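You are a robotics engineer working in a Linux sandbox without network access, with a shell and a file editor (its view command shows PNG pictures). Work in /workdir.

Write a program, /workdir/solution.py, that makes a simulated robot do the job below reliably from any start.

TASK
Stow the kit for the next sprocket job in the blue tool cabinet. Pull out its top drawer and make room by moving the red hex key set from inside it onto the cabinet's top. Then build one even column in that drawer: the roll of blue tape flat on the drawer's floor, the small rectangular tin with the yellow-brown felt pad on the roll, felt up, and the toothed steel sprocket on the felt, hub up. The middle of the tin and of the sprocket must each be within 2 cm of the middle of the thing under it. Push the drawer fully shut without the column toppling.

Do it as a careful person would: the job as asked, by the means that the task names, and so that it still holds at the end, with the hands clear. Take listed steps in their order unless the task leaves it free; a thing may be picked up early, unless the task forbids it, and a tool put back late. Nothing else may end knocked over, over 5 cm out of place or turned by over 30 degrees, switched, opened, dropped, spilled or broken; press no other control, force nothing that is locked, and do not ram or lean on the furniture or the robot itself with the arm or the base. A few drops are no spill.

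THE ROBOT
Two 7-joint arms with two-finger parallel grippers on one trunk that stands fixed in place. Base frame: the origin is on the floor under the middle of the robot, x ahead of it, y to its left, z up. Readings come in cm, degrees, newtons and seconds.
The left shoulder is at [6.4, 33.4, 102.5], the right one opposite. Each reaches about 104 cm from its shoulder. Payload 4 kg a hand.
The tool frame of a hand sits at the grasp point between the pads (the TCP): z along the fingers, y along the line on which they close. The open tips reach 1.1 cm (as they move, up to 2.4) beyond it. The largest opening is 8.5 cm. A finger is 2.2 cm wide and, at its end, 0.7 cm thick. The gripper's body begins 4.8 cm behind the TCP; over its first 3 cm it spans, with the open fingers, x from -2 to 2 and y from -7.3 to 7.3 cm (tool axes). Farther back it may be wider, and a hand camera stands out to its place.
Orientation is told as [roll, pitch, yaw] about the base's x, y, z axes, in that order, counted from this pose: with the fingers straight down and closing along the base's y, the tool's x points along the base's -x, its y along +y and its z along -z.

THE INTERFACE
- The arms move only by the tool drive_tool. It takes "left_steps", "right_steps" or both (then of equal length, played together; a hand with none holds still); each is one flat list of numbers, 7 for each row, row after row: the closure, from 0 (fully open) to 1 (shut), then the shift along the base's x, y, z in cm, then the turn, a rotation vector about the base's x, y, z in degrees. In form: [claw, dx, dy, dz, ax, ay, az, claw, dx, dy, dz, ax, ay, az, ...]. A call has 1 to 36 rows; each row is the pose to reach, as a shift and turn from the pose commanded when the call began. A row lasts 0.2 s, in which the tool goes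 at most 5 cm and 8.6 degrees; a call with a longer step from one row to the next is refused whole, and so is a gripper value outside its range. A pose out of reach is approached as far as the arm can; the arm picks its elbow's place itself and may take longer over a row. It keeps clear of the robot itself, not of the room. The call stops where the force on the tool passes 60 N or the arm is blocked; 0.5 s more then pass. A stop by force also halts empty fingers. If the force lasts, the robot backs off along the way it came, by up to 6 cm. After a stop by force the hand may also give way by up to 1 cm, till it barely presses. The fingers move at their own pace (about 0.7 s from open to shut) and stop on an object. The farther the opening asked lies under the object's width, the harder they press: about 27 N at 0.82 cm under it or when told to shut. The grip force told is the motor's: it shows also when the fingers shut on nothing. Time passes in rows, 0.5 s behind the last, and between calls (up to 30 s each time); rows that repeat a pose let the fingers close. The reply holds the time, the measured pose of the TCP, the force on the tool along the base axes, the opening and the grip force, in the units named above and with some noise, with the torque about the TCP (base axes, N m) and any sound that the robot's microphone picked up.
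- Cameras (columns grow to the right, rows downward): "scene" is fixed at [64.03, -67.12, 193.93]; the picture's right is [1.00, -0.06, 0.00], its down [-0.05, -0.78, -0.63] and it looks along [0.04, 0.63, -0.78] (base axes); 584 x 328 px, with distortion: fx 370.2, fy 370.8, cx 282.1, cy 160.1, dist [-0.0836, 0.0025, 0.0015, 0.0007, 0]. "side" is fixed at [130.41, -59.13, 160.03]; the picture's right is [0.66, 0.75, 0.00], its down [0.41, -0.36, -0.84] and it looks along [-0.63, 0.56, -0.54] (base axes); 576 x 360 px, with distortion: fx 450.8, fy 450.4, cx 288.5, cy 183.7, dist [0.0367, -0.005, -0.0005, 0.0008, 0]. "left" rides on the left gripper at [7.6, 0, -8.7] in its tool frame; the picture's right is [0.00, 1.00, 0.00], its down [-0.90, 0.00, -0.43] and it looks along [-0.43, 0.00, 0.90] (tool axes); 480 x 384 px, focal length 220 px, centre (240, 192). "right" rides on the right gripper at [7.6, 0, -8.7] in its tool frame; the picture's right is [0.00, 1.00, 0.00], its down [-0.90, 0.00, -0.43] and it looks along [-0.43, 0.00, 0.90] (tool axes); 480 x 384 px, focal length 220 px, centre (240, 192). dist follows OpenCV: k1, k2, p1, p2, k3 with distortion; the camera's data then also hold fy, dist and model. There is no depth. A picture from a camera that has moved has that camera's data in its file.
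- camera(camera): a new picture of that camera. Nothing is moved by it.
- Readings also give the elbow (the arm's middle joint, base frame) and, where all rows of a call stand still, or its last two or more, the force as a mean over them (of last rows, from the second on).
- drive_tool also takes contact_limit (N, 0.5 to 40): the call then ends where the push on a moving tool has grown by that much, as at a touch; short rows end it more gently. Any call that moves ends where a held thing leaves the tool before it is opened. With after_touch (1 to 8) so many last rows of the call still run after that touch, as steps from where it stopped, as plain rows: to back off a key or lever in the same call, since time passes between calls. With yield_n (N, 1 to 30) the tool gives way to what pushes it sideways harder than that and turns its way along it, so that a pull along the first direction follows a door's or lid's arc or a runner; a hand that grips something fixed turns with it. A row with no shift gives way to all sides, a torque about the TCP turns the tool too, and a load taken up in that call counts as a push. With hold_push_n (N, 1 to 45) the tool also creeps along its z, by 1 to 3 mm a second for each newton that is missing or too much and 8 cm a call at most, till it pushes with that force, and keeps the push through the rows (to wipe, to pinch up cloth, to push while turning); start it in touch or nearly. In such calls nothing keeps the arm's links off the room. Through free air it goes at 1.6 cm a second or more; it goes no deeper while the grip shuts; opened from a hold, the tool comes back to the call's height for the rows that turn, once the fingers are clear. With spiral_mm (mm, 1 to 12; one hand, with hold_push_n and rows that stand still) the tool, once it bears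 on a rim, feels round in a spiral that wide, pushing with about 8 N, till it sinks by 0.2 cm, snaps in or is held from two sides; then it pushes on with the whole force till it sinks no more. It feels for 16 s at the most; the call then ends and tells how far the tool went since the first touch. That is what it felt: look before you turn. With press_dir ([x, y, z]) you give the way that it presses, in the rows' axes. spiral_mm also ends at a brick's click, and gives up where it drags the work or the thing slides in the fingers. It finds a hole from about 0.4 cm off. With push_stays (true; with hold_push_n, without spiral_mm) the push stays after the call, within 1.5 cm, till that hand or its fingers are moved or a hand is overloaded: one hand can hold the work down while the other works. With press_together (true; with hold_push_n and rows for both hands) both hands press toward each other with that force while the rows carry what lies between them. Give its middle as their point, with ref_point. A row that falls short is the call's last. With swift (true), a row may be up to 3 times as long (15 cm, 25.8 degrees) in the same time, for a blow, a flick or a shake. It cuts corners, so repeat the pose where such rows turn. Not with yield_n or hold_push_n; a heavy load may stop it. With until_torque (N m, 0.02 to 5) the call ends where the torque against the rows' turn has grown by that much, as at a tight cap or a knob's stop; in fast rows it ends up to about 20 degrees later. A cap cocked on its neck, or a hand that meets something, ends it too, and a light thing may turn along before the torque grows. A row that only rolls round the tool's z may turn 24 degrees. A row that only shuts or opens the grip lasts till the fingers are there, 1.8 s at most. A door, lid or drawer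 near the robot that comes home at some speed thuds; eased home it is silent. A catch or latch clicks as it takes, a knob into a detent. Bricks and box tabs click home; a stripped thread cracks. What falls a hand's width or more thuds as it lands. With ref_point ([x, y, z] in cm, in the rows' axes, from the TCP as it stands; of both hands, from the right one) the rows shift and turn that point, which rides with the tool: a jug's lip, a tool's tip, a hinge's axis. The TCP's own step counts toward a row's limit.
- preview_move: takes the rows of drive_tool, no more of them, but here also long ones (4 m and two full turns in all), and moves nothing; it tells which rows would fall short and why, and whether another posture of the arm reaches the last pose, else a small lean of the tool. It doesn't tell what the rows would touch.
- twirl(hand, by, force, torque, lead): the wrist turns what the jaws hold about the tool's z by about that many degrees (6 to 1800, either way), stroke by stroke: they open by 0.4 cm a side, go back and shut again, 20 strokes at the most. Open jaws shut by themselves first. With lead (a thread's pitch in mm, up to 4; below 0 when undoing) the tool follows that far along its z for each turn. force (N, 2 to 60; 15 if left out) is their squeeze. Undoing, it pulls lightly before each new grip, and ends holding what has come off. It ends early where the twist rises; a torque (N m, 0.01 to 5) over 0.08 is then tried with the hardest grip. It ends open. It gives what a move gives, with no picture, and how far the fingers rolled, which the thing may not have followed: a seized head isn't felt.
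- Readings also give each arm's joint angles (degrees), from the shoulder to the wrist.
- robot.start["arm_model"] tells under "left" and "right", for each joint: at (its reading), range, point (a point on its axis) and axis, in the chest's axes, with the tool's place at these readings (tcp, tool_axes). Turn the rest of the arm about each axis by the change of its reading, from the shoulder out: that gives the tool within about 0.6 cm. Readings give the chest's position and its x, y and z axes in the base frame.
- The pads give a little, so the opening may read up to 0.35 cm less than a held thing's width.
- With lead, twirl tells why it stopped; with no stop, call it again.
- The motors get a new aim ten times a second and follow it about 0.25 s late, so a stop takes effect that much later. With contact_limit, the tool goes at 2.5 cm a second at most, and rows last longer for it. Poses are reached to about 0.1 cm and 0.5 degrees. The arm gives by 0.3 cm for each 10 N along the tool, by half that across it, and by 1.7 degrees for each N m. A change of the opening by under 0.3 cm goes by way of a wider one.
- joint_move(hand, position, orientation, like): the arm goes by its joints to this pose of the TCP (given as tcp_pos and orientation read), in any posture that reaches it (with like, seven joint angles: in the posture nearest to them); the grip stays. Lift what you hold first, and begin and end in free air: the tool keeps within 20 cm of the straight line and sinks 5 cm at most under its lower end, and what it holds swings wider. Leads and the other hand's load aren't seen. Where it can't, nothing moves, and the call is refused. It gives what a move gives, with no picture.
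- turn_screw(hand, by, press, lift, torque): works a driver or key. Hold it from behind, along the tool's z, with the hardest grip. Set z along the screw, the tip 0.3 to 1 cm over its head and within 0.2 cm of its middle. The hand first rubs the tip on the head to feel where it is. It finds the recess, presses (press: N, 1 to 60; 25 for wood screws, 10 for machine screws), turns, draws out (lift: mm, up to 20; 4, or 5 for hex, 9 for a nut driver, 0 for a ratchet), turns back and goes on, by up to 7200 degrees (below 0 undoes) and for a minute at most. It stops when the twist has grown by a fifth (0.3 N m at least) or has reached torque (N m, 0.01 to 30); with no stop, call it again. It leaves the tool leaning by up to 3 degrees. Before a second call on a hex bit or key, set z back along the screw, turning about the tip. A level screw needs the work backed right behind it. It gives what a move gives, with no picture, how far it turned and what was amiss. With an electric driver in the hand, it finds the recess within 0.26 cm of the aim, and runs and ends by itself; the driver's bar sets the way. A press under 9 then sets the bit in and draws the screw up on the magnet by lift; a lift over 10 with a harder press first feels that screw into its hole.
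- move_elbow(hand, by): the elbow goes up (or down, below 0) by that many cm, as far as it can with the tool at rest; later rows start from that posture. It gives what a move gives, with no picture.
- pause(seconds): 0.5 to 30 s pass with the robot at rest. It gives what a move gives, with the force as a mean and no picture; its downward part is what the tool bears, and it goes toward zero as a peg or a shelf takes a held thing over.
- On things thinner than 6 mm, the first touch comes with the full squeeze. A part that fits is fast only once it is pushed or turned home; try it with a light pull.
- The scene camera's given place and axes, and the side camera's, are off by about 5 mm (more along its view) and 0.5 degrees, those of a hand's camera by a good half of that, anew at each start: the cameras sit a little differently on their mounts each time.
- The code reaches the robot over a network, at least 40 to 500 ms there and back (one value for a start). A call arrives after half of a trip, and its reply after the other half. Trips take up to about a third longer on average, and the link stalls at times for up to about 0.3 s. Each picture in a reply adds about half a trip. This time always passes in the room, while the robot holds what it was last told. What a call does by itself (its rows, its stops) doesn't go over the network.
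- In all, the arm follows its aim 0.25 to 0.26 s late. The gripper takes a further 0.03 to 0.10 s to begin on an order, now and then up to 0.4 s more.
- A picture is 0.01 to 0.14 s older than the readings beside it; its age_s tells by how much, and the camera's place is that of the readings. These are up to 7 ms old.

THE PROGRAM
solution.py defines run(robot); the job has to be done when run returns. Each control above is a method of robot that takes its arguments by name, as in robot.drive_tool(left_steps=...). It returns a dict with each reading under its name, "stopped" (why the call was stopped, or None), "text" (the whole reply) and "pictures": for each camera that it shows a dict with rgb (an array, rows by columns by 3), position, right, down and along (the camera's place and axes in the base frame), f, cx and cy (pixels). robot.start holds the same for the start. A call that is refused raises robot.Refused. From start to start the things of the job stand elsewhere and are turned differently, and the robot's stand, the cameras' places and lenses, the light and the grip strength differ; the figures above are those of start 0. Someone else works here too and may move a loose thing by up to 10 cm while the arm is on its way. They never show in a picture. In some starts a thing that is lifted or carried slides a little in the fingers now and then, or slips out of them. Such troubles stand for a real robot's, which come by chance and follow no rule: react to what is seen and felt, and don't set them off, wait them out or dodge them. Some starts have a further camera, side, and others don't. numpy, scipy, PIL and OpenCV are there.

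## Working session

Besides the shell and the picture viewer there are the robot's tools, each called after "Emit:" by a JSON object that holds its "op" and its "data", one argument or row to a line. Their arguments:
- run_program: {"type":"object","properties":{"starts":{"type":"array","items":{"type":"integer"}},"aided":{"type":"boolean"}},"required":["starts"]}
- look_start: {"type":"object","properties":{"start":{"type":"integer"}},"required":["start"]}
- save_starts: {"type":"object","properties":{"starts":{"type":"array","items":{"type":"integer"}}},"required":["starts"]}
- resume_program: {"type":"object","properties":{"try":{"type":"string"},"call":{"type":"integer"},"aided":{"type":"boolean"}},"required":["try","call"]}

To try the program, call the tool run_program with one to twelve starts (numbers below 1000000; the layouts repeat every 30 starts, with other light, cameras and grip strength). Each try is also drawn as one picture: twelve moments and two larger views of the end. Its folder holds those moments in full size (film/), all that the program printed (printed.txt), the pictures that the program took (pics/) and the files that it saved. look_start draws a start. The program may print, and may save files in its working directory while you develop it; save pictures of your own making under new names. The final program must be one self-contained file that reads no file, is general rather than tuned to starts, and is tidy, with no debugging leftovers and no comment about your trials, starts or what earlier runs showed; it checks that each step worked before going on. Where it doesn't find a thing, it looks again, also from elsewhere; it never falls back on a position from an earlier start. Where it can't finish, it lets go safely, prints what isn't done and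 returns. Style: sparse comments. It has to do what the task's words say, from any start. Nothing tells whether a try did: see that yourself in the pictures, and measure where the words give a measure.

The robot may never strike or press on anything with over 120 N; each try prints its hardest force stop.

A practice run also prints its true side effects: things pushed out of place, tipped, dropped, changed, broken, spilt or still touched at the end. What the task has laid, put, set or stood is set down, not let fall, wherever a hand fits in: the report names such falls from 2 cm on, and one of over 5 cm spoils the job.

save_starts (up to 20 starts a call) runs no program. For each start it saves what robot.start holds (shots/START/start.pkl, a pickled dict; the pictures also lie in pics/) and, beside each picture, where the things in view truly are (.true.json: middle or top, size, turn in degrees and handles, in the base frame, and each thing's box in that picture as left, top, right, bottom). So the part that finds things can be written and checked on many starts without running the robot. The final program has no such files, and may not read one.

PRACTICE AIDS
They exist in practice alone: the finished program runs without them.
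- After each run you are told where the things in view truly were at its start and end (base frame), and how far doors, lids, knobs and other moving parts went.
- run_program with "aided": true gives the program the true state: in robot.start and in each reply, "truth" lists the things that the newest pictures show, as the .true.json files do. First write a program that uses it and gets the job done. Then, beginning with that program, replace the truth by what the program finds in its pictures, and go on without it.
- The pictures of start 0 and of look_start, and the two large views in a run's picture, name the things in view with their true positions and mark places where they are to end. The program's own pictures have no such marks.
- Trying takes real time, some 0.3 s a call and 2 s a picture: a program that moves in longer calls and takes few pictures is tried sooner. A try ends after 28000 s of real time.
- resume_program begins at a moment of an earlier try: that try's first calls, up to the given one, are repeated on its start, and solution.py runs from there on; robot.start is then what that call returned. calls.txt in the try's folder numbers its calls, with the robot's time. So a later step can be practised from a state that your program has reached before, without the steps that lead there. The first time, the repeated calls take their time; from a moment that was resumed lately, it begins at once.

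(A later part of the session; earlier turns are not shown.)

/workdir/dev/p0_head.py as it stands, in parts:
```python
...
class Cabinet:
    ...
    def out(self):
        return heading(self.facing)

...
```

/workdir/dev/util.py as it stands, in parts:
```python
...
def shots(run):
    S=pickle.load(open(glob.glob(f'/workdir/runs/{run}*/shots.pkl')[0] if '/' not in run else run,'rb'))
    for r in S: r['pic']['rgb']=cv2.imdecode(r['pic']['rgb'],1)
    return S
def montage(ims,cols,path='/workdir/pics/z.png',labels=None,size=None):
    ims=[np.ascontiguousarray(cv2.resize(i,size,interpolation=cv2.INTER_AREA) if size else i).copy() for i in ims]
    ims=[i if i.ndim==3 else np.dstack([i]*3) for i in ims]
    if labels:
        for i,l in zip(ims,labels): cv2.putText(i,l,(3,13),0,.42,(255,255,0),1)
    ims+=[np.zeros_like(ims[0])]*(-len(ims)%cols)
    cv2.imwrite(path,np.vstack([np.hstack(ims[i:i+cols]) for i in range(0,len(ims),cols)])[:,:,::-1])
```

View /workdir/pics/z.png

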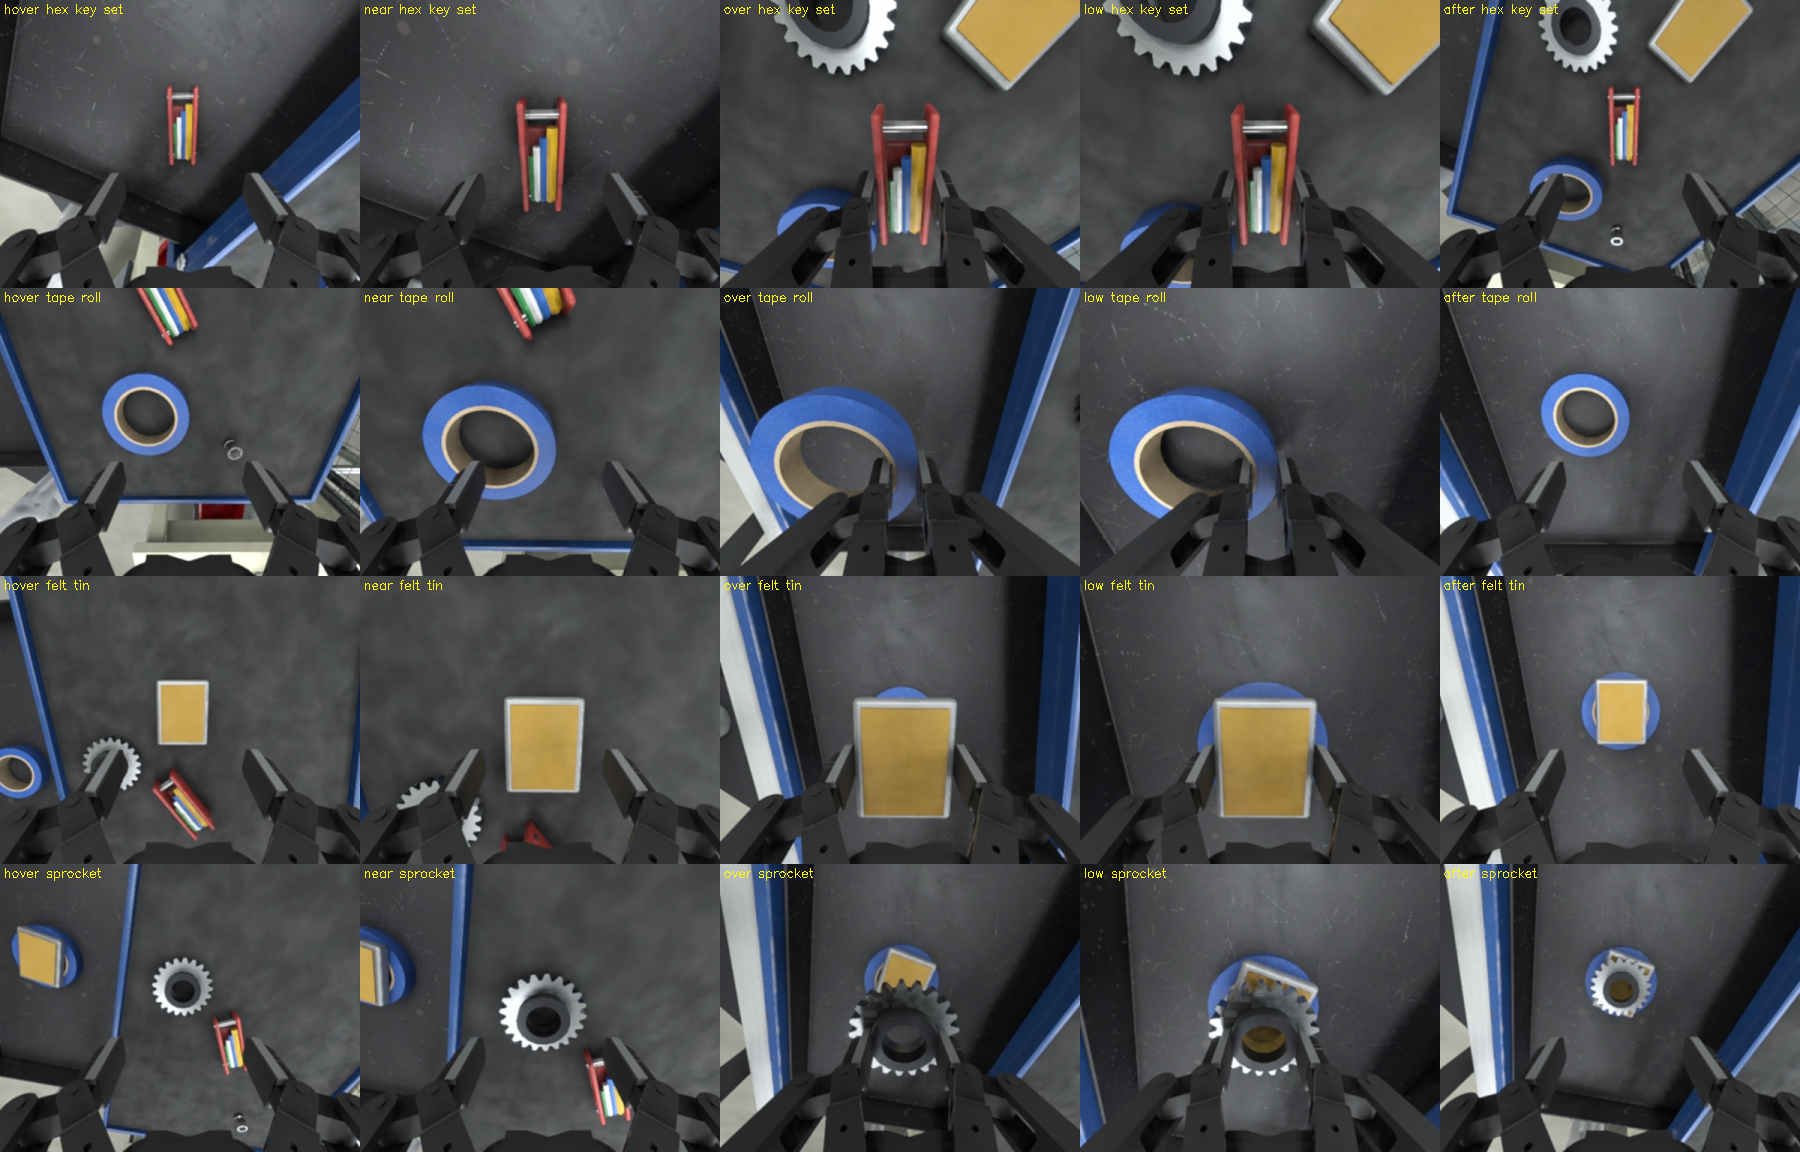

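Emit:
{"op": "run_program", "data": {
  "starts": [0,4,6,9,13,14,20,29],
  "aided": true
}}

```text
start 0: the program ran to its end; ended at 299 s after 115 calls; force stops 0; side effects: none; picture: runs/005_start0/film.png
truly, at the start (base frame, cm): top tool cabinet drawer middle [70.8, 7.2, 87.2], slid to 0.0 (shut 0.0, open 37.5); tool cabinet top top [77.8, 14.2, 96.0], turned -45.0 degrees; masking tape middle [75.4, 25.2, 97.2], turned 123.0 degrees; oiled felt pad middle [78.2, 3.1, 96.9], turned -10.0 degrees; timing sprocket middle [63.3, 37.5, 97.2], turned 63.0 degrees
truly, at the end (base frame, cm): top tool cabinet drawer middle [70.8, 7.2, 87.2], slid to -0.0 (shut 0.0, open 37.5); hex key set middle [54.5, 20.5, 97.4], turned -177.0 degrees; tool cabinet top top [77.8, 14.2, 96.0], turned -45.0 degrees; masking tape middle [63.4, 19.5, 86.5], turned 122.0 degrees; oiled felt pad middle [63.6, 19.5, 88.7], turned -3.0 degrees; timing sprocket middle [63.6, 19.3, 90.8], turned 63.0 degrees
truly, parts that move: top tool cabinet drawer slides from 0 (shut) to 375 (open) mm: 0 at the start, 0 to 329.3 on the way, -0 at the end; second tool cabinet drawer slides from 0 (shut) to 375 (open) mm: 0 at the start, 0 to 0 on the way, 0 at the end; third tool cabinet drawer slides from 0 (shut) to 375 (open) mm: 0 at the start, 0 to 0 on the way, 0 at the end; fourth tool cabinet drawer slides from 0 (shut) to 375 (open) mm: 0 at the start, 0 to 0 on the way, 0 at the end
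.1, -135.0] F[0.0, 0.2, -0.2] w1.99 g0.1 q[5, 5, -1, 126, 0, 48, 40] 
  drive r t278.2 p[44.65, -18.93, 92.61] o[0.0, -0.1, -135.0] F[-2.5, -3.0, 1.5] w1.99 g0.1 q[17, 22, -4, 103, 2, 55, 23] 
  drive r t284.5 p[56.21, -7.36, 92.6] o[0.0, -0.1, -135.0] F[-2.8, -1.9, 0.5] w1.99 g0.0 q[25, 40, -4, 71, 3, 69, 16] 
  drive r t289.0 p[58.34, -5.28, 92.73] o[0.0, -0.7, -135.0] F[-3.1, -1.6, 1.7] w1.99 g0.1 q[26, 44, -4, 62, 3, 74, 15] STOP stopped in row 18 (right hand): the force on the tool changed by as much as was asked; the commanded pose now lies on the row's line, as far along as the tool got heard: click
lip at [27.53  0.01 92.73]
  drive r t290.4 p[56.61, -6.99, 92.63] o[0.0, 0.1, -135.0] F[0.6, 0.9, -0.7] w1.99 g0.2 q[25, 41, -4, 70, 3, 70, 16] 
  drive r t293.1 p[56.57, -7.07, 107.88] o[0.0, 0.0, -135.0] F[0.2, -0.8, 0.4] w8.55 g0.1 q[25, 38, -4, 47, 3, 95, 17] 
  swing r t298.9 p[8.63, -62.86, 118.96] o[0.0, 10.0, 94.9] F[-0.1, 0.7, 0.8] w8.55 g0.0 q[-81, -9, 4, 89, 1, 90, -1] 
.........................................................................................................................................................................................................................................................................................................................................................................................................................................................................................................................................................................................................................................................................................................................................................................................................................................................................................................................................................................................................................................................................................................................................................................................................................................................................................................................................................................................................................................................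...................................................................................................

start 4: the program crashed; ended at 71 s after 22 calls; force stops 0; side effects: none; picture: runs/005_start4/film.png
truly, at the start (base frame, cm): top tool cabinet drawer middle [53.1, -17.8, 87.2], slid to 0.0 (shut 0.0, open 37.5); tool cabinet top top [60.1, -24.7, 96.0], turned -135.0 degrees; masking tape middle [56.8, -35.7, 97.2], turned -156.0 degrees; oiled felt pad middle [38.6, -33.2, 96.9], turned 140.0 degrees; timing sprocket middle [69.2, -23.5, 97.2], turned -147.0 degrees; socket middle [47.3, -51.7, 97.4], turned -135.0 degrees
truly, at the end (base frame, cm): top tool cabinet drawer middle [30.5, 4.9, 87.2], slid to 31.99 (shut 0.0, open 37.5); hex key set middle [41.3, -2.8, 86.6], turned 52.0 degrees; tool cabinet top top [60.1, -24.7, 96.0], turned -135.0 degrees; masking tape middle [56.8, -35.7, 97.2], turned -156.0 degrees; top tool cabinet drawer inside top [36.8, -1.5, 85.2], turned -135.0 degrees; oiled felt pad middle [38.6, -33.2, 96.9], turned 140.0 degrees; timing sprocket middle [69.2, -23.5, 97.2], turned -147.0 degrees
truly, parts that move: top tool cabinet drawer slides from 0 (shut) to 375 (open) mm: 0 at the start, 0 to 319.9 on the way, 319.9 at the end; second tool cabinet drawer slides from 0 (shut) to 375 (open) mm: 0 at the start, 0 to 0 on the way, 0 at the end; third tool cabinet drawer slides from 0 (shut) to 375 (open) mm: 0 at the start, 0 to 0 on the way, 0 at the end; fourth tool cabinet drawer slides from 0 (shut) to 375 (open) mm: 0 at the start, 0 to 0 on the way, 0 at the end
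w6.05 g0.0 q[-20, 61, 1, 126, 81, -92, 96] 
  drive l t33.4 p[49.96, 22.59, 91.61] o[-89.9, 0.0, 30.1] F[0.3, 0.3, -0.4] w6.05 g0.1 q[-26, 61, 5, 126, 89, -95, 97] 
  drive l t35.9 p[50.2, 22.51, 108.08] o[-89.9, -0.1, 30.1] F[-0.1, 1.0, -0.2] w6.05 g0.0 q[-26, 33, 5, 128, 89, -92, 71] 
plan right 1.46 [45. 18.  0. 79. -0. 83. -0.] spin 0.0 tilt 0.0
  swing l t47.3 p[8.59, 62.89, 119.04] o[0.0, 10.0, -95.0] F[0.5, 0.3, 0.3] w6.05 g0.0 q[-85, -9, 1, 89, 0, 90, 0] 
  swing r t53.7 p[37.01, -1.57, 107.99] o[0.2, -0.1, -135.2] F[0.1, 0.1, -0.6] w8.52 g0.1 q[44, 18, -1, 78, 1, 84, -1] 
  drive r t55.4 p[37.02, -1.59, 108.01] o[0.2, 0.0, -135.2] F[-0.1, -0.1, 0.1] w8.01 g0.0 q[44, 18, -1, 78, 1, 84, -1] 
  drive r t57.5 p[37.02, -1.6, 96.19] o[0.2, -0.1, -135.2] F[0.4, -0.4, -0.2] w7.97 g0.1 q[44, 23, -2, 94, 1, 63, -1] 
  drive r t59.8 p[37.07, -1.55, 92.63] o[0.2, -0.1, -135.2] F[0.7, -0.4, -0.4] w7.97 g0.0 q[44, 25, -2, 98, 1, 57, -2] 
  drive r t61.7 p[37.04, -1.57, 92.68] o[0.2, 0.1, -135.0] F[3.0, -2.2, -0.4] w5.4 g32.7 q[44, 25, -2, 98, 1, 57, -2] 
  drive r t66.8 p[20.76, 14.68, 92.65] o[0.5, 0.1, -135.1] F[1.9, -2.7, 1.2] w5.4 g32.6 q[71, 32, -3, 86, 3, 62, -30] 
  drive r t68.3 p[20.77, 14.69, 92.54] o[0.0, 0.0, -135.1] F[0.1, -0.2, 0.2] w8.51 g0.0 q[70, 32, -4, 86, 2, 62, -30] 
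  drive r t70.8 p[20.66, 14.63, 107.9] o[0.0, 0.0, -135.0] F[0.1, -0.2, 0.2] w8.51 g0.0 q[70, 26, -4, 67, 2, 87, -29] 
   truth hex key set [41.3 -2.8 85.2] yaw 52.0 tilt 0 local [28.8 -2.2 85.2]
HEX [-3.17 -2.19 85.2 ] -83.0
Traceback (most recent call last):
  File "solution.py", line 702, in run
    Job(robot).run()
    ~~~~~~~~~~~~~~^^
  File "solution.py", line 691, in run
    self.transfer(KEYS,free_spots(b.arms,c,self.things[KEYS],[t for n,t in self.things.items() if n!=KEYS]))
    ~~~~~~~~~~~~~^^^^^^^^^^^^^^^^^^^^^^^^^^^^^^^^^^^^^^^^^^^^^^^^^^^^^^^^^^^^^^^^^^^^^^^^^^^^^^^^^^^^^^^^^^^
  File "solution.py", line 644, in transfer
    plan=plan_transfer(b.arms,c,thing,others,targets,(-15,0,15,25,35,45)); h=self.begin(plan)
  File "solution.py", line 522, in plan_transfer
    return best_plan(plans, f'carry the {thing.name}')
  File "solution.py", line 424, in best_plan
    raise Trouble(f'no arm can {what}')
<run_path>.Trouble: no arm can carry the hex key set

start 6: the program ran to its end; ended at 229 s after 109 calls; force stops 0; side effects: none; picture: runs/005_start6/film.png
truly, at the start (base frame, cm): top tool cabinet drawer middle [63.7, 21.3, 87.2], slid to 0.0 (shut 0.0, open 37.5); tool cabinet top top [70.7, 28.3, 96.0], turned -45.0 degrees; masking tape middle [83.2, 10.1, 97.2], turned -135.0 degrees; oiled felt pad middle [59.5, 34.6, 96.9], turned 160.0 degrees; timing sprocket middle [46.8, 28.3, 97.2], turned -52.0 degrees
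truly, at the end (base frame, cm): top tool cabinet drawer middle [63.7, 21.3, 87.2], slid to -0.0 (shut 0.0, open 37.5); hex key set middle [61.5, 20.5, 97.4], turned -179.0 degrees; tool cabinet top top [70.7, 28.3, 96.0], turned -45.0 degrees; masking tape middle [63.4, 26.7, 86.5], turned -137.0 degrees; oiled felt pad middle [63.2, 26.7, 88.7], turned 160.0 degrees; timing sprocket middle [63.2, 26.7, 90.8], turned -52.0 degrees
truly, parts that move: top tool cabinet drawer slides from 0 (shut) to 375 (open) mm: 0 at the start, 0 to 329 on the way, -0 at the end; second tool cabinet drawer slides from 0 (shut) to 375 (open) mm: 0 at the start, 0 to 0 on the way, 0 at the end; third tool cabinet drawer slides from 0 (shut) to 375 (open) mm: 0 at the start, 0 to 0 on the way, 0 at the end; fourth tool cabinet drawer slides from 0 (shut) to 375 (open) mm: 0 at the start, 0 to 0 on the way, 0 at the end
92.52] o[0.1, -0.1, 45.2] F[0.3, -0.5, 0.2] w2.02 g0.0 q[66, 36, -2, 78, 2, 66, 66] 
  drive l t208.4 p[37.47, -4.88, 92.59] o[0.1, 0.2, 44.9] F[-2.7, -2.6, -0.1] w2.02 g0.0 q[48, 31, -3, 88, 2, 62, 84] 
  drive l t214.4 p[48.92, 6.6, 92.59] o[0.1, 0.2, 44.9] F[-3.4, -2.6, 0.8] w2.02 g0.7 q[31, 32, -1, 85, 0, 63, 103] 
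  drive l t219.0 p[51.22, 8.86, 92.62] o[0.3, 0.8, 44.8] F[-0.5, -0.5, -0.1] w2.02 g0.2 q[27, 34, -2, 82, 0, 64, 107] STOP stopped in row 20 (left hand): the force on the tool changed by as much as was asked; the commanded pose now lies on the row's line, as far along as the tool got heard: click
lip at [27.52 -0.03 92.62]
  drive l t220.2 p[49.52, 7.09, 92.54] o[0.3, 0.7, 44.7] F[0.0, 0.2, -0.7] w2.02 g0.1 q[29, 33, -2, 84, 0, 63, 104] 
  drive l t222.6 p[49.53, 7.1, 107.95] o[0.3, 0.8, 44.7] F[0.3, -0.3, 0.0] w8.51 g0.0 q[28, 28, -3, 64, 1, 89, 104] 
  swing l t228.6 p[8.58, 62.85, 118.98] o[0.1, 10.1, -95.1] F[0.1, -0.4, -0.7] w8.51 g0.0 q[-81, -9, 3, 89, 0, 90, 0] 
............................................................................................................................................................................................................................................................................................................................................................................................................................................................................................................................................................................................................................................................................................................................................................................................................................................................................................................................................................................................................................................................................................................................................................................................................................................................................................................................................................................................................................................................................................................................................................

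start 9: the program crashed; ended at 78 s after 22 calls; force stops 0; side effects: none; picture: runs/005_start9/film.png
truly, at the start (base frame, cm): top tool cabinet drawer middle [70.1, 10.0, 87.2], slid to 0.0 (shut 0.0, open 37.5); tool cabinet top top [80.0, 10.0, 96.0], turned -90.0 degrees; masking tape middle [90.8, -6.0, 97.2], turned -1.0 degrees; oiled felt pad middle [71.4, -13.3, 96.9], turned -155.0 degrees; timing sprocket middle [77.7, 20.3, 97.2], turned -147.0 degrees
truly, at the end (base frame, cm): top tool cabinet drawer middle [37.2, 10.0, 87.2], slid to 32.88 (shut 0.0, open 37.5); hex key set middle [58.1, 8.1, 86.6], turned -30.0 degrees; tool cabinet top top [80.0, 10.0, 96.0], turned -90.0 degrees; masking tape middle [90.8, -6.0, 97.2], turned -1.0 degrees; top tool cabinet drawer inside top [46.2, 10.0, 85.2], turned -90.0 degrees; oiled felt pad middle [71.4, -13.3, 96.9], turned -155.0 degrees; timing sprocket middle [77.7, 20.3, 97.2], turned -147.0 degrees
truly, parts that move: top tool cabinet drawer slides from 0 (shut) to 375 (open) mm: 0 at the start, 0 to 328.8 on the way, 328.8 at the end; second tool cabinet drawer slides from 0 (shut) to 375 (open) mm: 0 at the start, 0 to 0 on the way, 0 at the end; third tool cabinet drawer slides from 0 (shut) to 375 (open) mm: 0 at the start, 0 to 0 on the way, 0 at the end; fourth tool cabinet drawer slides from 0 (shut) to 375 (open) mm: 0 at the start, 0 to 0 on the way, 0 at the end
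-0.3, -0.7, -0.5] w6.06 g0.1 q[79, 62, -1, 106, -79, -89, -78] 
  drive r t36.1 p[39.38, 10.07, 91.7] o[-90.0, -0.2, 90.2] F[-0.4, -0.1, 0.2] w6.06 g0.1 q[84, 62, -4, 107, -85, -92, -79] 
  drive r t38.5 p[39.33, 10.01, 108.0] o[-89.9, -0.2, 90.2] F[0.3, 0.6, -0.5] w6.06 g0.0 q[84, 40, -4, 109, -86, -91, -59] 
plan left 1.45 [29. 22.  0. 72. -0. 85. 61.] spin 0.0 tilt 0.0
  swing r t55.1 p[8.64, -62.9, 119.06] o[-0.2, 9.9, 94.8] F[0.5, -0.7, -0.6] w6.06 g0.0 q[-82, -9, 3, 89, 0, 90, 0] 
  swing l t60.8 p[47.3, 9.96, 108.0] o[0.0, -0.1, 89.8] F[-0.4, 0.1, 0.6] w8.51 g0.0 q[28, 22, -2, 72, 1, 86, 60] 
  drive l t62.2 p[47.31, 10.0, 108.01] o[0.0, 0.0, 89.9] F[-0.9, 0.4, 0.2] w8.04 g0.0 q[27, 22, -2, 72, 1, 86, 60] 
  drive l t64.2 p[47.23, 9.96, 96.11] o[0.0, 0.0, 89.9] F[0.2, -0.2, 0.2] w8.04 g0.1 q[27, 26, -3, 88, 2, 65, 60] 
  drive l t66.5 p[47.33, 10.02, 92.6] o[0.0, 0.0, 89.9] F[0.0, 0.0, 0.0] w8.04 g0.1 q[28, 29, -2, 92, 1, 60, 60] 
  drive l t68.3 p[47.32, 10.01, 92.62] o[-0.1, -0.1, 90.0] F[1.7, 0.8, 0.2] w5.42 g22.4 q[28, 29, -2, 92, 1, 60, 60] 
  drive l t73.3 p[23.43, 10.0, 92.6] o[-0.5, 0.0, 90.0] F[2.6, -1.0, 0.7] w5.42 g22.5 q[44, 7, -10, 124, 2, 48, 35] 
  drive l t74.7 p[23.35, 10.03, 92.57] o[0.0, 0.2, 90.0] F[0.1, -0.1, 0.1] w8.48 g0.0 q[44, 7, -10, 124, 1, 49, 36] 
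  drive l t77.2 p[23.25, 9.93, 107.99] o[0.1, 0.0, 90.0] F[-0.2, 0.0, 0.1] w8.48 g0.2 q[42, -3, -10, 103, 0, 80, 38] 
   truth hex key set [58.1  8.1 85.2] yaw -30.0 tilt 0 local [21.9  1.9 85.2]
HEX [-11.1   1.9  85.2] -30.0
Traceback (most recent call last):
  File "solution.py", line 702, in run
    Job(robot).run()
    ~~~~~~~~~~~~~~^^
  File "solution.py", line 691, in run
    self.transfer(KEYS,free_spots(b.arms,c,self.things[KEYS],[t for n,t in self.things.items() if n!=KEYS]))
    ~~~~~~~~~~~~~^^^^^^^^^^^^^^^^^^^^^^^^^^^^^^^^^^^^^^^^^^^^^^^^^^^^^^^^^^^^^^^^^^^^^^^^^^^^^^^^^^^^^^^^^^^
  File "solution.py", line 644, in transfer
    plan=plan_transfer(b.arms,c,thing,others,targets,(-15,0,15,25,35,45)); h=self.begin(plan)
  File "solution.py", line 522, in plan_transfer
    return best_plan(plans, f'carry the {thing.name}')
  File "solution.py", line 424, in best_plan
    raise Trouble(f'no arm can {what}')
<run_path>.Trouble: no arm can carry the hex key set

start 13: the program ran to its end; ended at 244 s after 110 calls; force stops 0; side effects: none; picture: runs/005_start13/film.png
truly, at the start (base frame, cm): top tool cabinet drawer middle [53.1, -17.8, 87.2], slid to 0.0 (shut 0.0, open 37.5); tool cabinet top top [60.1, -24.7, 96.0], turned -135.0 degrees; masking tape middle [44.0, -40.2, 97.2], turned -146.0 degrees; oiled felt pad middle [76.5, -25.2, 96.9], turned -56.0 degrees; timing sprocket middle [67.8, -17.3, 97.2], turned 45.0 degrees; socket middle [57.8, -41.2, 97.4], turned -135.0 degrees
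truly, at the end (base frame, cm): top tool cabinet drawer middle [53.1, -17.8, 87.2], slid to -0.0 (shut 0.0, open 37.5); hex key set middle [56.7, -11.2, 97.4], turned -141.0 degrees; tool cabinet top top [60.1, -24.7, 96.0], turned -135.0 degrees; masking tape middle [55.4, -19.9, 86.5], turned -146.0 degrees; oiled felt pad middle [55.5, -19.9, 88.7], turned -36.0 degrees; timing sprocket middle [55.5, -19.9, 90.8], turned 46.0 degrees
truly, parts that move: top tool cabinet drawer slides from 0 (shut) to 375 (open) mm: 0 at the start, 0 to 319.5 on the way, -0 at the end; second tool cabinet drawer slides from 0 (shut) to 375 (open) mm: 0 at the start, 0 to 0 on the way, 0 at the end; third tool cabinet drawer slides from 0 (shut) to 375 (open) mm: 0 at the start, 0 to 0 on the way, 0 at the end; fourth tool cabinet drawer slides from 0 (shut) to 375 (open) mm: 0 at the start, 0 to 0 on the way, 0 at the end
 134.9] F[-0.5, 0.8, 0.1] w2.0 g0.0 q[84, 28, -1, 93, 0, 59, -130] 
  drive r t223.7 p[21.67, 2.37, 92.64] o[-0.2, -0.2, 135.0] F[-3.5, 3.2, -0.7] w2.0 g0.1 q[67, 18, 1, 108, -1, 53, -110] 
  drive r t229.5 p[32.78, -8.73, 92.63] o[-0.1, -0.2, 135.0] F[-2.9, 2.4, -0.2] w2.0 g0.1 q[47, 16, 6, 113, -2, 52, -84] 
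  drive r t233.9 p[35.03, -10.92, 92.64] o[0.0, -0.6, 135.1] F[-0.4, 1.4, -0.2] w2.0 g0.0 q[42, 16, 7, 112, -3, 52, -78] STOP stopped in row 19 (right hand): the force on the tool changed by as much as was asked; the commanded pose now lies on the row's line, as far along as the tool got heard: click
lip at [27.47  7.98 92.64]
  drive r t235.2 p[33.24, -9.29, 92.63] o[0.1, -0.1, 135.2] F[0.1, 0.2, 0.1] w2.0 g0.1 q[46, 16, 6, 112, -2, 52, -83] 
  drive r t237.7 p[33.36, -9.22, 108.03] o[0.0, -0.1, 135.1] F[-0.6, -0.7, -0.5] w8.48 g0.0 q[46, 7, 6, 93, -1, 80, -85] 
  swing r t244.2 p[8.61, -62.84, 118.97] o[0.1, 9.9, 95.1] F[0.4, 0.8, 0.4] w8.48 g0.0 q[-81, -9, 3, 89, 1, 90, -1] 
............................................................................................................................................................................................................................................................................................................................................................................................................................................................................................................................................................................................................................................................................................................................................................................................................................................................................................................................................................................................................................................................................................................................................................................................................................................................................................................................................................................................................................................................................................................................................................

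start 14: the program ran to its end; ended at 229 s after 110 calls; force stops 0; side effects: none; picture: runs/005_start14/film.png
truly, at the start (base frame, cm): top tool cabinet drawer middle [56.7, -28.4, 87.2], slid to 0.0 (shut 0.0, open 37.5); tool cabinet top top [63.6, -35.3, 96.0], turned -135.0 degrees; masking tape middle [48.7, -57.9, 97.2], turned -92.0 degrees; oiled felt pad middle [64.1, -43.6, 96.9], turned -16.0 degrees; timing sprocket middle [68.3, -22.2, 97.2], turned 157.0 degrees; socket middle [59.6, -53.5, 97.4], turned -135.0 degrees
truly, at the end (base frame, cm): top tool cabinet drawer middle [56.7, -28.4, 87.2], slid to -0.0 (shut 0.0, open 37.5); hex key set middle [53.0, -29.0, 97.4], turned 50.0 degrees; tool cabinet top top [63.6, -35.3, 96.0], turned -135.0 degrees; masking tape middle [63.4, -26.6, 86.5], turned -93.0 degrees; oiled felt pad middle [63.4, -26.6, 88.7], turned -16.0 degrees; timing sprocket middle [63.5, -26.5, 90.8], turned 157.0 degrees
truly, parts that move: top tool cabinet drawer slides from 0 (shut) to 375 (open) mm: 0 at the start, 0 to 331.2 on the way, -0 at the end; second tool cabinet drawer slides from 0 (shut) to 375 (open) mm: 0 at the start, 0 to 0 on the way, 0 at the end; third tool cabinet drawer slides from 0 (shut) to 375 (open) mm: 0 at the start, 0 to 0 on the way, 0 at the end; fourth tool cabinet drawer slides from 0 (shut) to 375 (open) mm: 0 at the start, 0 to 0 on the way, 0 at the end
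.1, -44.9] F[0.8, -0.7, 0.3] w1.99 g0.1 q[71, 25, -2, 98, 1, 57, 61] 
  drive r t208.5 p[30.42, -2.15, 92.6] o[0.0, 0.0, -45.0] F[-2.7, 1.8, 0.8] w1.99 g0.1 q[52, 19, 1, 107, 0, 54, 84] 
  drive r t214.6 p[41.85, -13.64, 92.61] o[0.0, 0.0, -44.9] F[-1.4, 4.0, -0.5] w1.94 g0.0 q[32, 21, 6, 104, -2, 55, 110] 
  drive r t219.2 p[44.15, -15.93, 92.55] o[-0.3, 0.6, -44.8] F[-0.3, 0.4, -0.1] w2.01 g0.1 q[28, 22, 6, 102, -3, 56, 114] STOP stopped in row 20 (right hand): the force on the tool changed by as much as was asked; the commanded pose now lies on the row's line, as far along as the tool got heard: click
lip at [27.45  0.06 92.55]
  drive r t220.4 p[42.59, -14.23, 92.43] o[-0.3, 0.5, -44.7] F[0.0, 0.1, 0.2] w2.01 g0.1 q[30, 22, 5, 104, -3, 55, 111] 
  drive r t222.9 p[42.39, -14.22, 108.08] o[-0.3, 0.6, -44.8] F[-0.2, 1.1, -0.4] w8.51 g0.0 q[30, 14, 4, 84, -1, 83, 109] 
  swing r t229.3 p[8.6, -62.89, 119.03] o[-0.1, 9.8, 94.8] F[0.5, 0.1, 0.1] w8.51 g0.1 q[-82, -9, 2, 89, 0, 90, 0] 
.........................................................................................................................................................................................................................................................................................................................................................................................................................................................................................................................................................................................................................................................................................................................................................................................................................................................................................................................................................................................................................................................................................................................................................................................................................................................................................................................................................................................................................................................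...................................................................................................

start 20: the program ran to its end; ended at 262 s after 112 calls; force stops 0; side effects: none; picture: runs/005_start20/film.png
truly, at the start (base frame, cm): top tool cabinet drawer middle [60.2, -17.8, 87.2], slid to 0.0 (shut 0.0, open 37.5); tool cabinet top top [67.2, -24.7, 96.0], turned -135.0 degrees; masking tape middle [59.3, -37.4, 97.2], turned 154.0 degrees; oiled felt pad middle [68.8, -24.5, 96.9], turned -82.0 degrees; timing sprocket middle [78.0, -2.3, 97.2], turned 112.0 degrees; socket middle [62.9, -51.5, 97.4], turned -135.0 degrees; second tool cabinet drawer middle [60.2, -17.8, 77.9], slid to 0.0 (shut 0.0, open 37.5)
truly, at the end (base frame, cm): top tool cabinet drawer middle [60.2, -17.8, 87.2], slid to -0.0 (shut 0.0, open 37.5); hex key set middle [56.6, -18.3, 97.4], turned 88.0 degrees; tool cabinet top top [67.2, -24.7, 96.0], turned -135.0 degrees; masking tape middle [59.8, -22.9, 86.5], turned 154.0 degrees; oiled felt pad middle [59.8, -23.0, 88.7], turned -82.0 degrees; timing sprocket middle [59.8, -22.9, 90.8], turned 113.0 degrees
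truly, parts that move: top tool cabinet drawer slides from 0 (shut) to 375 (open) mm: 0 at the start, 0 to 329.1 on the way, -0 at the end; second tool cabinet drawer slides from 0 (shut) to 375 (open) mm: 0 at the start, 0 to 0 on the way, 0 at the end; third tool cabinet drawer slides from 0 (shut) to 375 (open) mm: 0 at the start, 0 to 0 on the way, 0 at the end; fourth tool cabinet drawer slides from 0 (shut) to 375 (open) mm: 0 at the start, 0 to 0 on the way, 0 at the end
] F[0.4, -0.4, -0.5] w2.01 g0.1 q[78, 26, -2, 96, 1, 58, -126] 
  drive r t241.3 p[25.51, 0.0, 92.61] o[-0.1, -0.1, 135.0] F[-2.2, 3.3, -1.1] w2.01 g0.0 q[60, 18, 1, 109, 0, 53, -104] 
  drive r t247.4 p[37.03, -11.51, 92.57] o[-0.1, -0.1, 135.0] F[-2.1, 2.7, -1.5] w2.01 g0.1 q[39, 18, 6, 110, -2, 53, -77] 
  drive r t251.9 p[39.26, -13.75, 92.64] o[0.0, -0.5, 135.2] F[-1.9, 1.5, -0.3] w2.01 g0.0 q[34, 18, 6, 108, -3, 53, -71] STOP stopped in row 19 (right hand): the force on the tool changed by as much as was asked; the commanded pose now lies on the row's line, as far along as the tool got heard: click
lip at [27.5  12.01 92.64]
  drive r t253.2 p[37.42, -12.04, 92.6] o[0.1, 0.0, 135.2] F[-0.5, 0.2, 0.8] w2.01 g0.1 q[38, 18, 6, 110, -2, 53, -76] 
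  drive r t255.7 p[37.48, -11.95, 107.98] o[-0.1, 0.0, 135.2] F[0.4, -0.3, -0.1] w8.5 g0.1 q[38, 9, 6, 90, -1, 81, -77] 
  swing r t261.9 p[8.58, -62.91, 118.97] o[-0.3, 10.0, 95.1] F[-0.6, -0.4, 0.4] w8.5 g0.1 q[-80, -9, 5, 89, 0, 90, 0] 
............................................................................................................................................................................................................................................................................................................................................................................................................................................................................................................................................................................................................................................................................................................................................................................................................................................................................................................................................................................................................................................................................................................................................................................................................................................................................................................................................................................................................................................................................................................................................................

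start 29: the program crashed; ended at 67 s after 22 calls; force stops 0; side effects: none; picture: runs/005_start29/film.png
truly, at the start (base frame, cm): top tool cabinet drawer middle [60.1, 25.0, 87.2], slid to 0.0 (shut 0.0, open 37.5); tool cabinet top top [70.0, 25.0, 96.0], turned -90.0 degrees; masking tape middle [54.1, 0.6, 97.2], turned 168.0 degrees; oiled felt pad middle [80.6, 23.9, 96.9], turned 13.0 degrees; timing sprocket middle [69.0, 39.7, 97.2], turned -151.0 degrees; socket middle [85.1, 3.0, 97.4], turned -90.0 degrees
truly, at the end (base frame, cm): top tool cabinet drawer middle [29.9, 25.0, 87.2], slid to 30.22 (shut 0.0, open 37.5); hex key set middle [46.3, 27.4, 86.6], turned 134.0 degrees; tool cabinet top top [70.0, 25.0, 96.0], turned -90.0 degrees; masking tape middle [54.1, 0.6, 97.2], turned 168.0 degrees; top tool cabinet drawer inside top [38.9, 25.0, 85.2], turned -90.0 degrees; oiled felt pad middle [80.6, 23.9, 96.9], turned 13.0 degrees; timing sprocket middle [69.0, 39.7, 97.2], turned -151.0 degrees
truly, parts that move: top tool cabinet drawer slides from 0 (shut) to 375 (open) mm: 0 at the start, 0 to 302.2 on the way, 302.2 at the end; second tool cabinet drawer slides from 0 (shut) to 375 (open) mm: 0 at the start, 0 to 0 on the way, 0 at the end; third tool cabinet drawer slides from 0 (shut) to 375 (open) mm: 0 at the start, 0 to 0 on the way, 0 at the end; fourth tool cabinet drawer slides from 0 (shut) to 375 (open) mm: 0 at the start, 0 to 0 on the way, 0 at the end
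, 0.5, -0.2] w6.08 g0.0 q[82, 61, -1, 116, -42, -89, 93] 
  drive r t35.8 p[30.48, 21.74, 91.75] o[90.1, 0.0, -50.1] F[-0.5, 0.0, -0.3] w6.08 g0.1 q[86, 61, -4, 122, -48, -95, 90] 
  drive r t38.2 p[30.55, 21.77, 108.01] o[90.1, 0.0, -50.1] F[-0.5, 0.0, 0.2] w6.08 g0.0 q[85, 34, -5, 125, -50, -78, 108] 
plan right 1.34 [56. 35.  0. 51. -0. 94. 34.] spin 0.0 tilt 0.0
  swing r t47.7 p[37.32, 13.07, 108.02] o[0.1, 0.1, -90.0] F[-0.2, 0.2, 0.3] w6.08 g0.1 q[56, 35, 0, 51, 0, 94, 34] 
  drive r t49.2 p[37.31, 13.04, 107.98] o[0.1, 0.1, -90.0] F[-0.2, 0.4, 0.4] w8.54 g0.0 q[56, 35, 0, 51, 0, 94, 34] 
  drive r t50.6 p[37.31, 13.04, 107.99] o[0.1, 0.1, -90.0] F[0.8, -0.9, 0.3] w8.03 g0.1 q[56, 35, 0, 51, 0, 94, 34] 
  drive r t52.6 p[37.52, 13.14, 96.1] o[0.1, 0.1, -90.0] F[0.3, 0.5, -0.3] w8.03 g0.1 q[55, 38, -1, 69, 0, 74, 34] 
  drive r t54.8 p[37.18, 13.12, 92.61] o[0.1, 0.1, -89.9] F[0.1, 0.6, -0.6] w8.03 g0.2 q[55, 39, -1, 73, 1, 68, 34] 
  drive r t56.8 p[37.41, 13.09, 92.82] o[0.4, 0.2, -90.1] F[1.6, -0.8, 2.7] w5.39 g20.0 q[55, 39, -1, 73, 1, 68, 34] 
  drive r t61.4 p[16.08, 13.1, 92.8] o[0.3, 0.0, -90.1] F[3.2, 1.1, 3.8] w5.39 g19.8 q[75, 28, -4, 92, 3, 60, 10] 
  drive r t63.7 p[16.06, 13.1, 92.79] o[0.3, 0.1, -90.0] F[0.4, -0.8, -0.2] w8.49 g0.0 q[75, 28, -4, 92, 3, 60, 10] 
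  drive r t66.1 p[15.92, 13.01, 108.03] o[0.3, 0.1, -90.0] F[-0.3, -0.1, 0.2] w8.49 g0.0 q[74, 22, -6, 73, 2, 85, 10] 
   truth hex key set [46.3 27.4 85.2] yaw 134.0 tilt 0 local [23.7 -2.4 85.2]
HEX [-6.65 -2.4  85.2 ] -46.0
Traceback (most recent call last):
  File "solution.py", line 702, in run
    Job(robot).run()
    ~~~~~~~~~~~~~~^^
  File "solution.py", line 691, in run
    self.transfer(KEYS,free_spots(b.arms,c,self.things[KEYS],[t for n,t in self.things.items() if n!=KEYS]))
    ~~~~~~~~~~~~~^^^^^^^^^^^^^^^^^^^^^^^^^^^^^^^^^^^^^^^^^^^^^^^^^^^^^^^^^^^^^^^^^^^^^^^^^^^^^^^^^^^^^^^^^^^
  File "solution.py", line 644, in transfer
    plan=plan_transfer(b.arms,c,thing,others,targets,(-15,0,15,25,35,45)); h=self.begin(plan)
  File "solution.py", line 522, in plan_transfer
    return best_plan(plans, f'carry the {thing.name}')
  File "solution.py", line 424, in best_plan
    raise Trouble(f'no arm can {what}')
<run_path>.Trouble: no arm can carry the hex key set
```

```bash
cd /workdir/dev; grep -H -E "MOVED|REFUSED|HEX|lost|left the|leaves" ../runs/005*/printed.txt | sed 's/.*runs.//' | cut -c1-200; grep -h STOP ../runs/005*/printed.txt | sed 's/.*STOP//; s/row [0-9]*//; s/left\|right//' | sort | uniq -c | cut -c1-220
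python3 - <<'E'
from util import *
from scipy.spatial.transform import Rotation as Ro
N={'tape roll':'masking tape','felt tin':'oiled felt pad','sprocket':'timing sprocket','hex key set':'hex key set'}
for f in sorted(glob.glob('/workdir/runs/005*/shots.pkl')):
    S=shots(f); out=[]
    for n,tn in N.items():
        rel=[]
        for r in S:
            if r['tag'] in ('held '+n,'over '+n,'low '+n):
                t=[t for t in r['truth'] if t['name']==tn]
                if not t: continue
                h=r['cam']; R=Ro.from_euler('xyz',r['state'][h+'_orientation'],degrees=True).as_matrix()@np.diag([-1,1,-1])
                rel.append(np.r_[(np.array(t[0]['centre'])-r['state'][h+'_tcp_pos'])@R,t[0]['tilt']]); g=r['state'][h+'_grasp_force']
        if rel: out.append(f"{n[:4]} d{np.abs(rel[-1]-rel[0])[:3].max():.1f} tilt{rel[0][3]:.0f}-{rel[-1][3]:.0f}")
    print(f.split('/')[-2],out,g)
ims=[]
for s in ('005_start4','005_start9','005_start29'):
    S=shots(s); ims+=[r['pic']['rgb'] for r in S if r['tag']=='opened']
montage(ims[0::2]+ims[1::2],3,size=(480,330))
E
```

```text
005_start0/printed.txt:HEX [ 3.13 -9.4  85.2 ] -42.0
005_start0/printed.txt:REFUSED it found no way there; nothing moved
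005_start13/printed.txt:HEX [  1.43 -16.97  85.2 ] 84.0
005_start14/printed.txt:HEX [ -2.24 -11.1   85.2 ] -85.0
005_start20/printed.txt:HEX [ 5.18 -4.95 85.2 ] -47.0
005_start29/printed.txt:HEX [-6.65 -2.4  85.2 ] -46.0
005_start4/printed.txt:HEX [-3.17 -2.19 85.2 ] -83.0
005_start6/printed.txt:HEX [ 3.77 -6.51 85.2 ] -44.0
005_start9/printed.txt:HEX [-11.1   1.9  85.2] -30.0
     20  stopped in  ( hand): the force on the tool changed by as much as was asked; the commanded pose now lies on the row's line, as far along as the tool got
      5  stopped in  ( hand): the force on the tool changed by as much as was asked; the commanded pose now lies on the row's line, as far along as the tool got heard: click
005_start0 ['tape d0.1 tilt0-0', 'felt d0.1 tilt0-0', 'spro d0.1 tilt0-0', 'hex  d0.0 tilt0-0'] 26.7
005_start13 ['tape d0.1 tilt0-0', 'felt d0.0 tilt0-0', 'spro d0.0 tilt0-0', 'hex  d0.1 tilt0-0'] 36.9
005_start14 ['tape d0.1 tilt0-0', 'felt d0.0 tilt0-0', 'spro d0.0 tilt0-0', 'hex  d0.1 tilt0-0'] 38.9
005_start20 ['tape d0.1 tilt0-0', 'felt d0.1 tilt0-0', 'spro d0.1 tilt0-0', 'hex  d0.1 tilt0-0'] 41.6
005_start29 [] 41.6
005_start4 [] 41.6
005_start6 ['tape d0.1 tilt0-0', 'felt d0.0 tilt0-0', 'spro d0.0 tilt0-0', 'hex  d0.0 tilt0-0'] 36.5
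005_start9 [] 36.5
```

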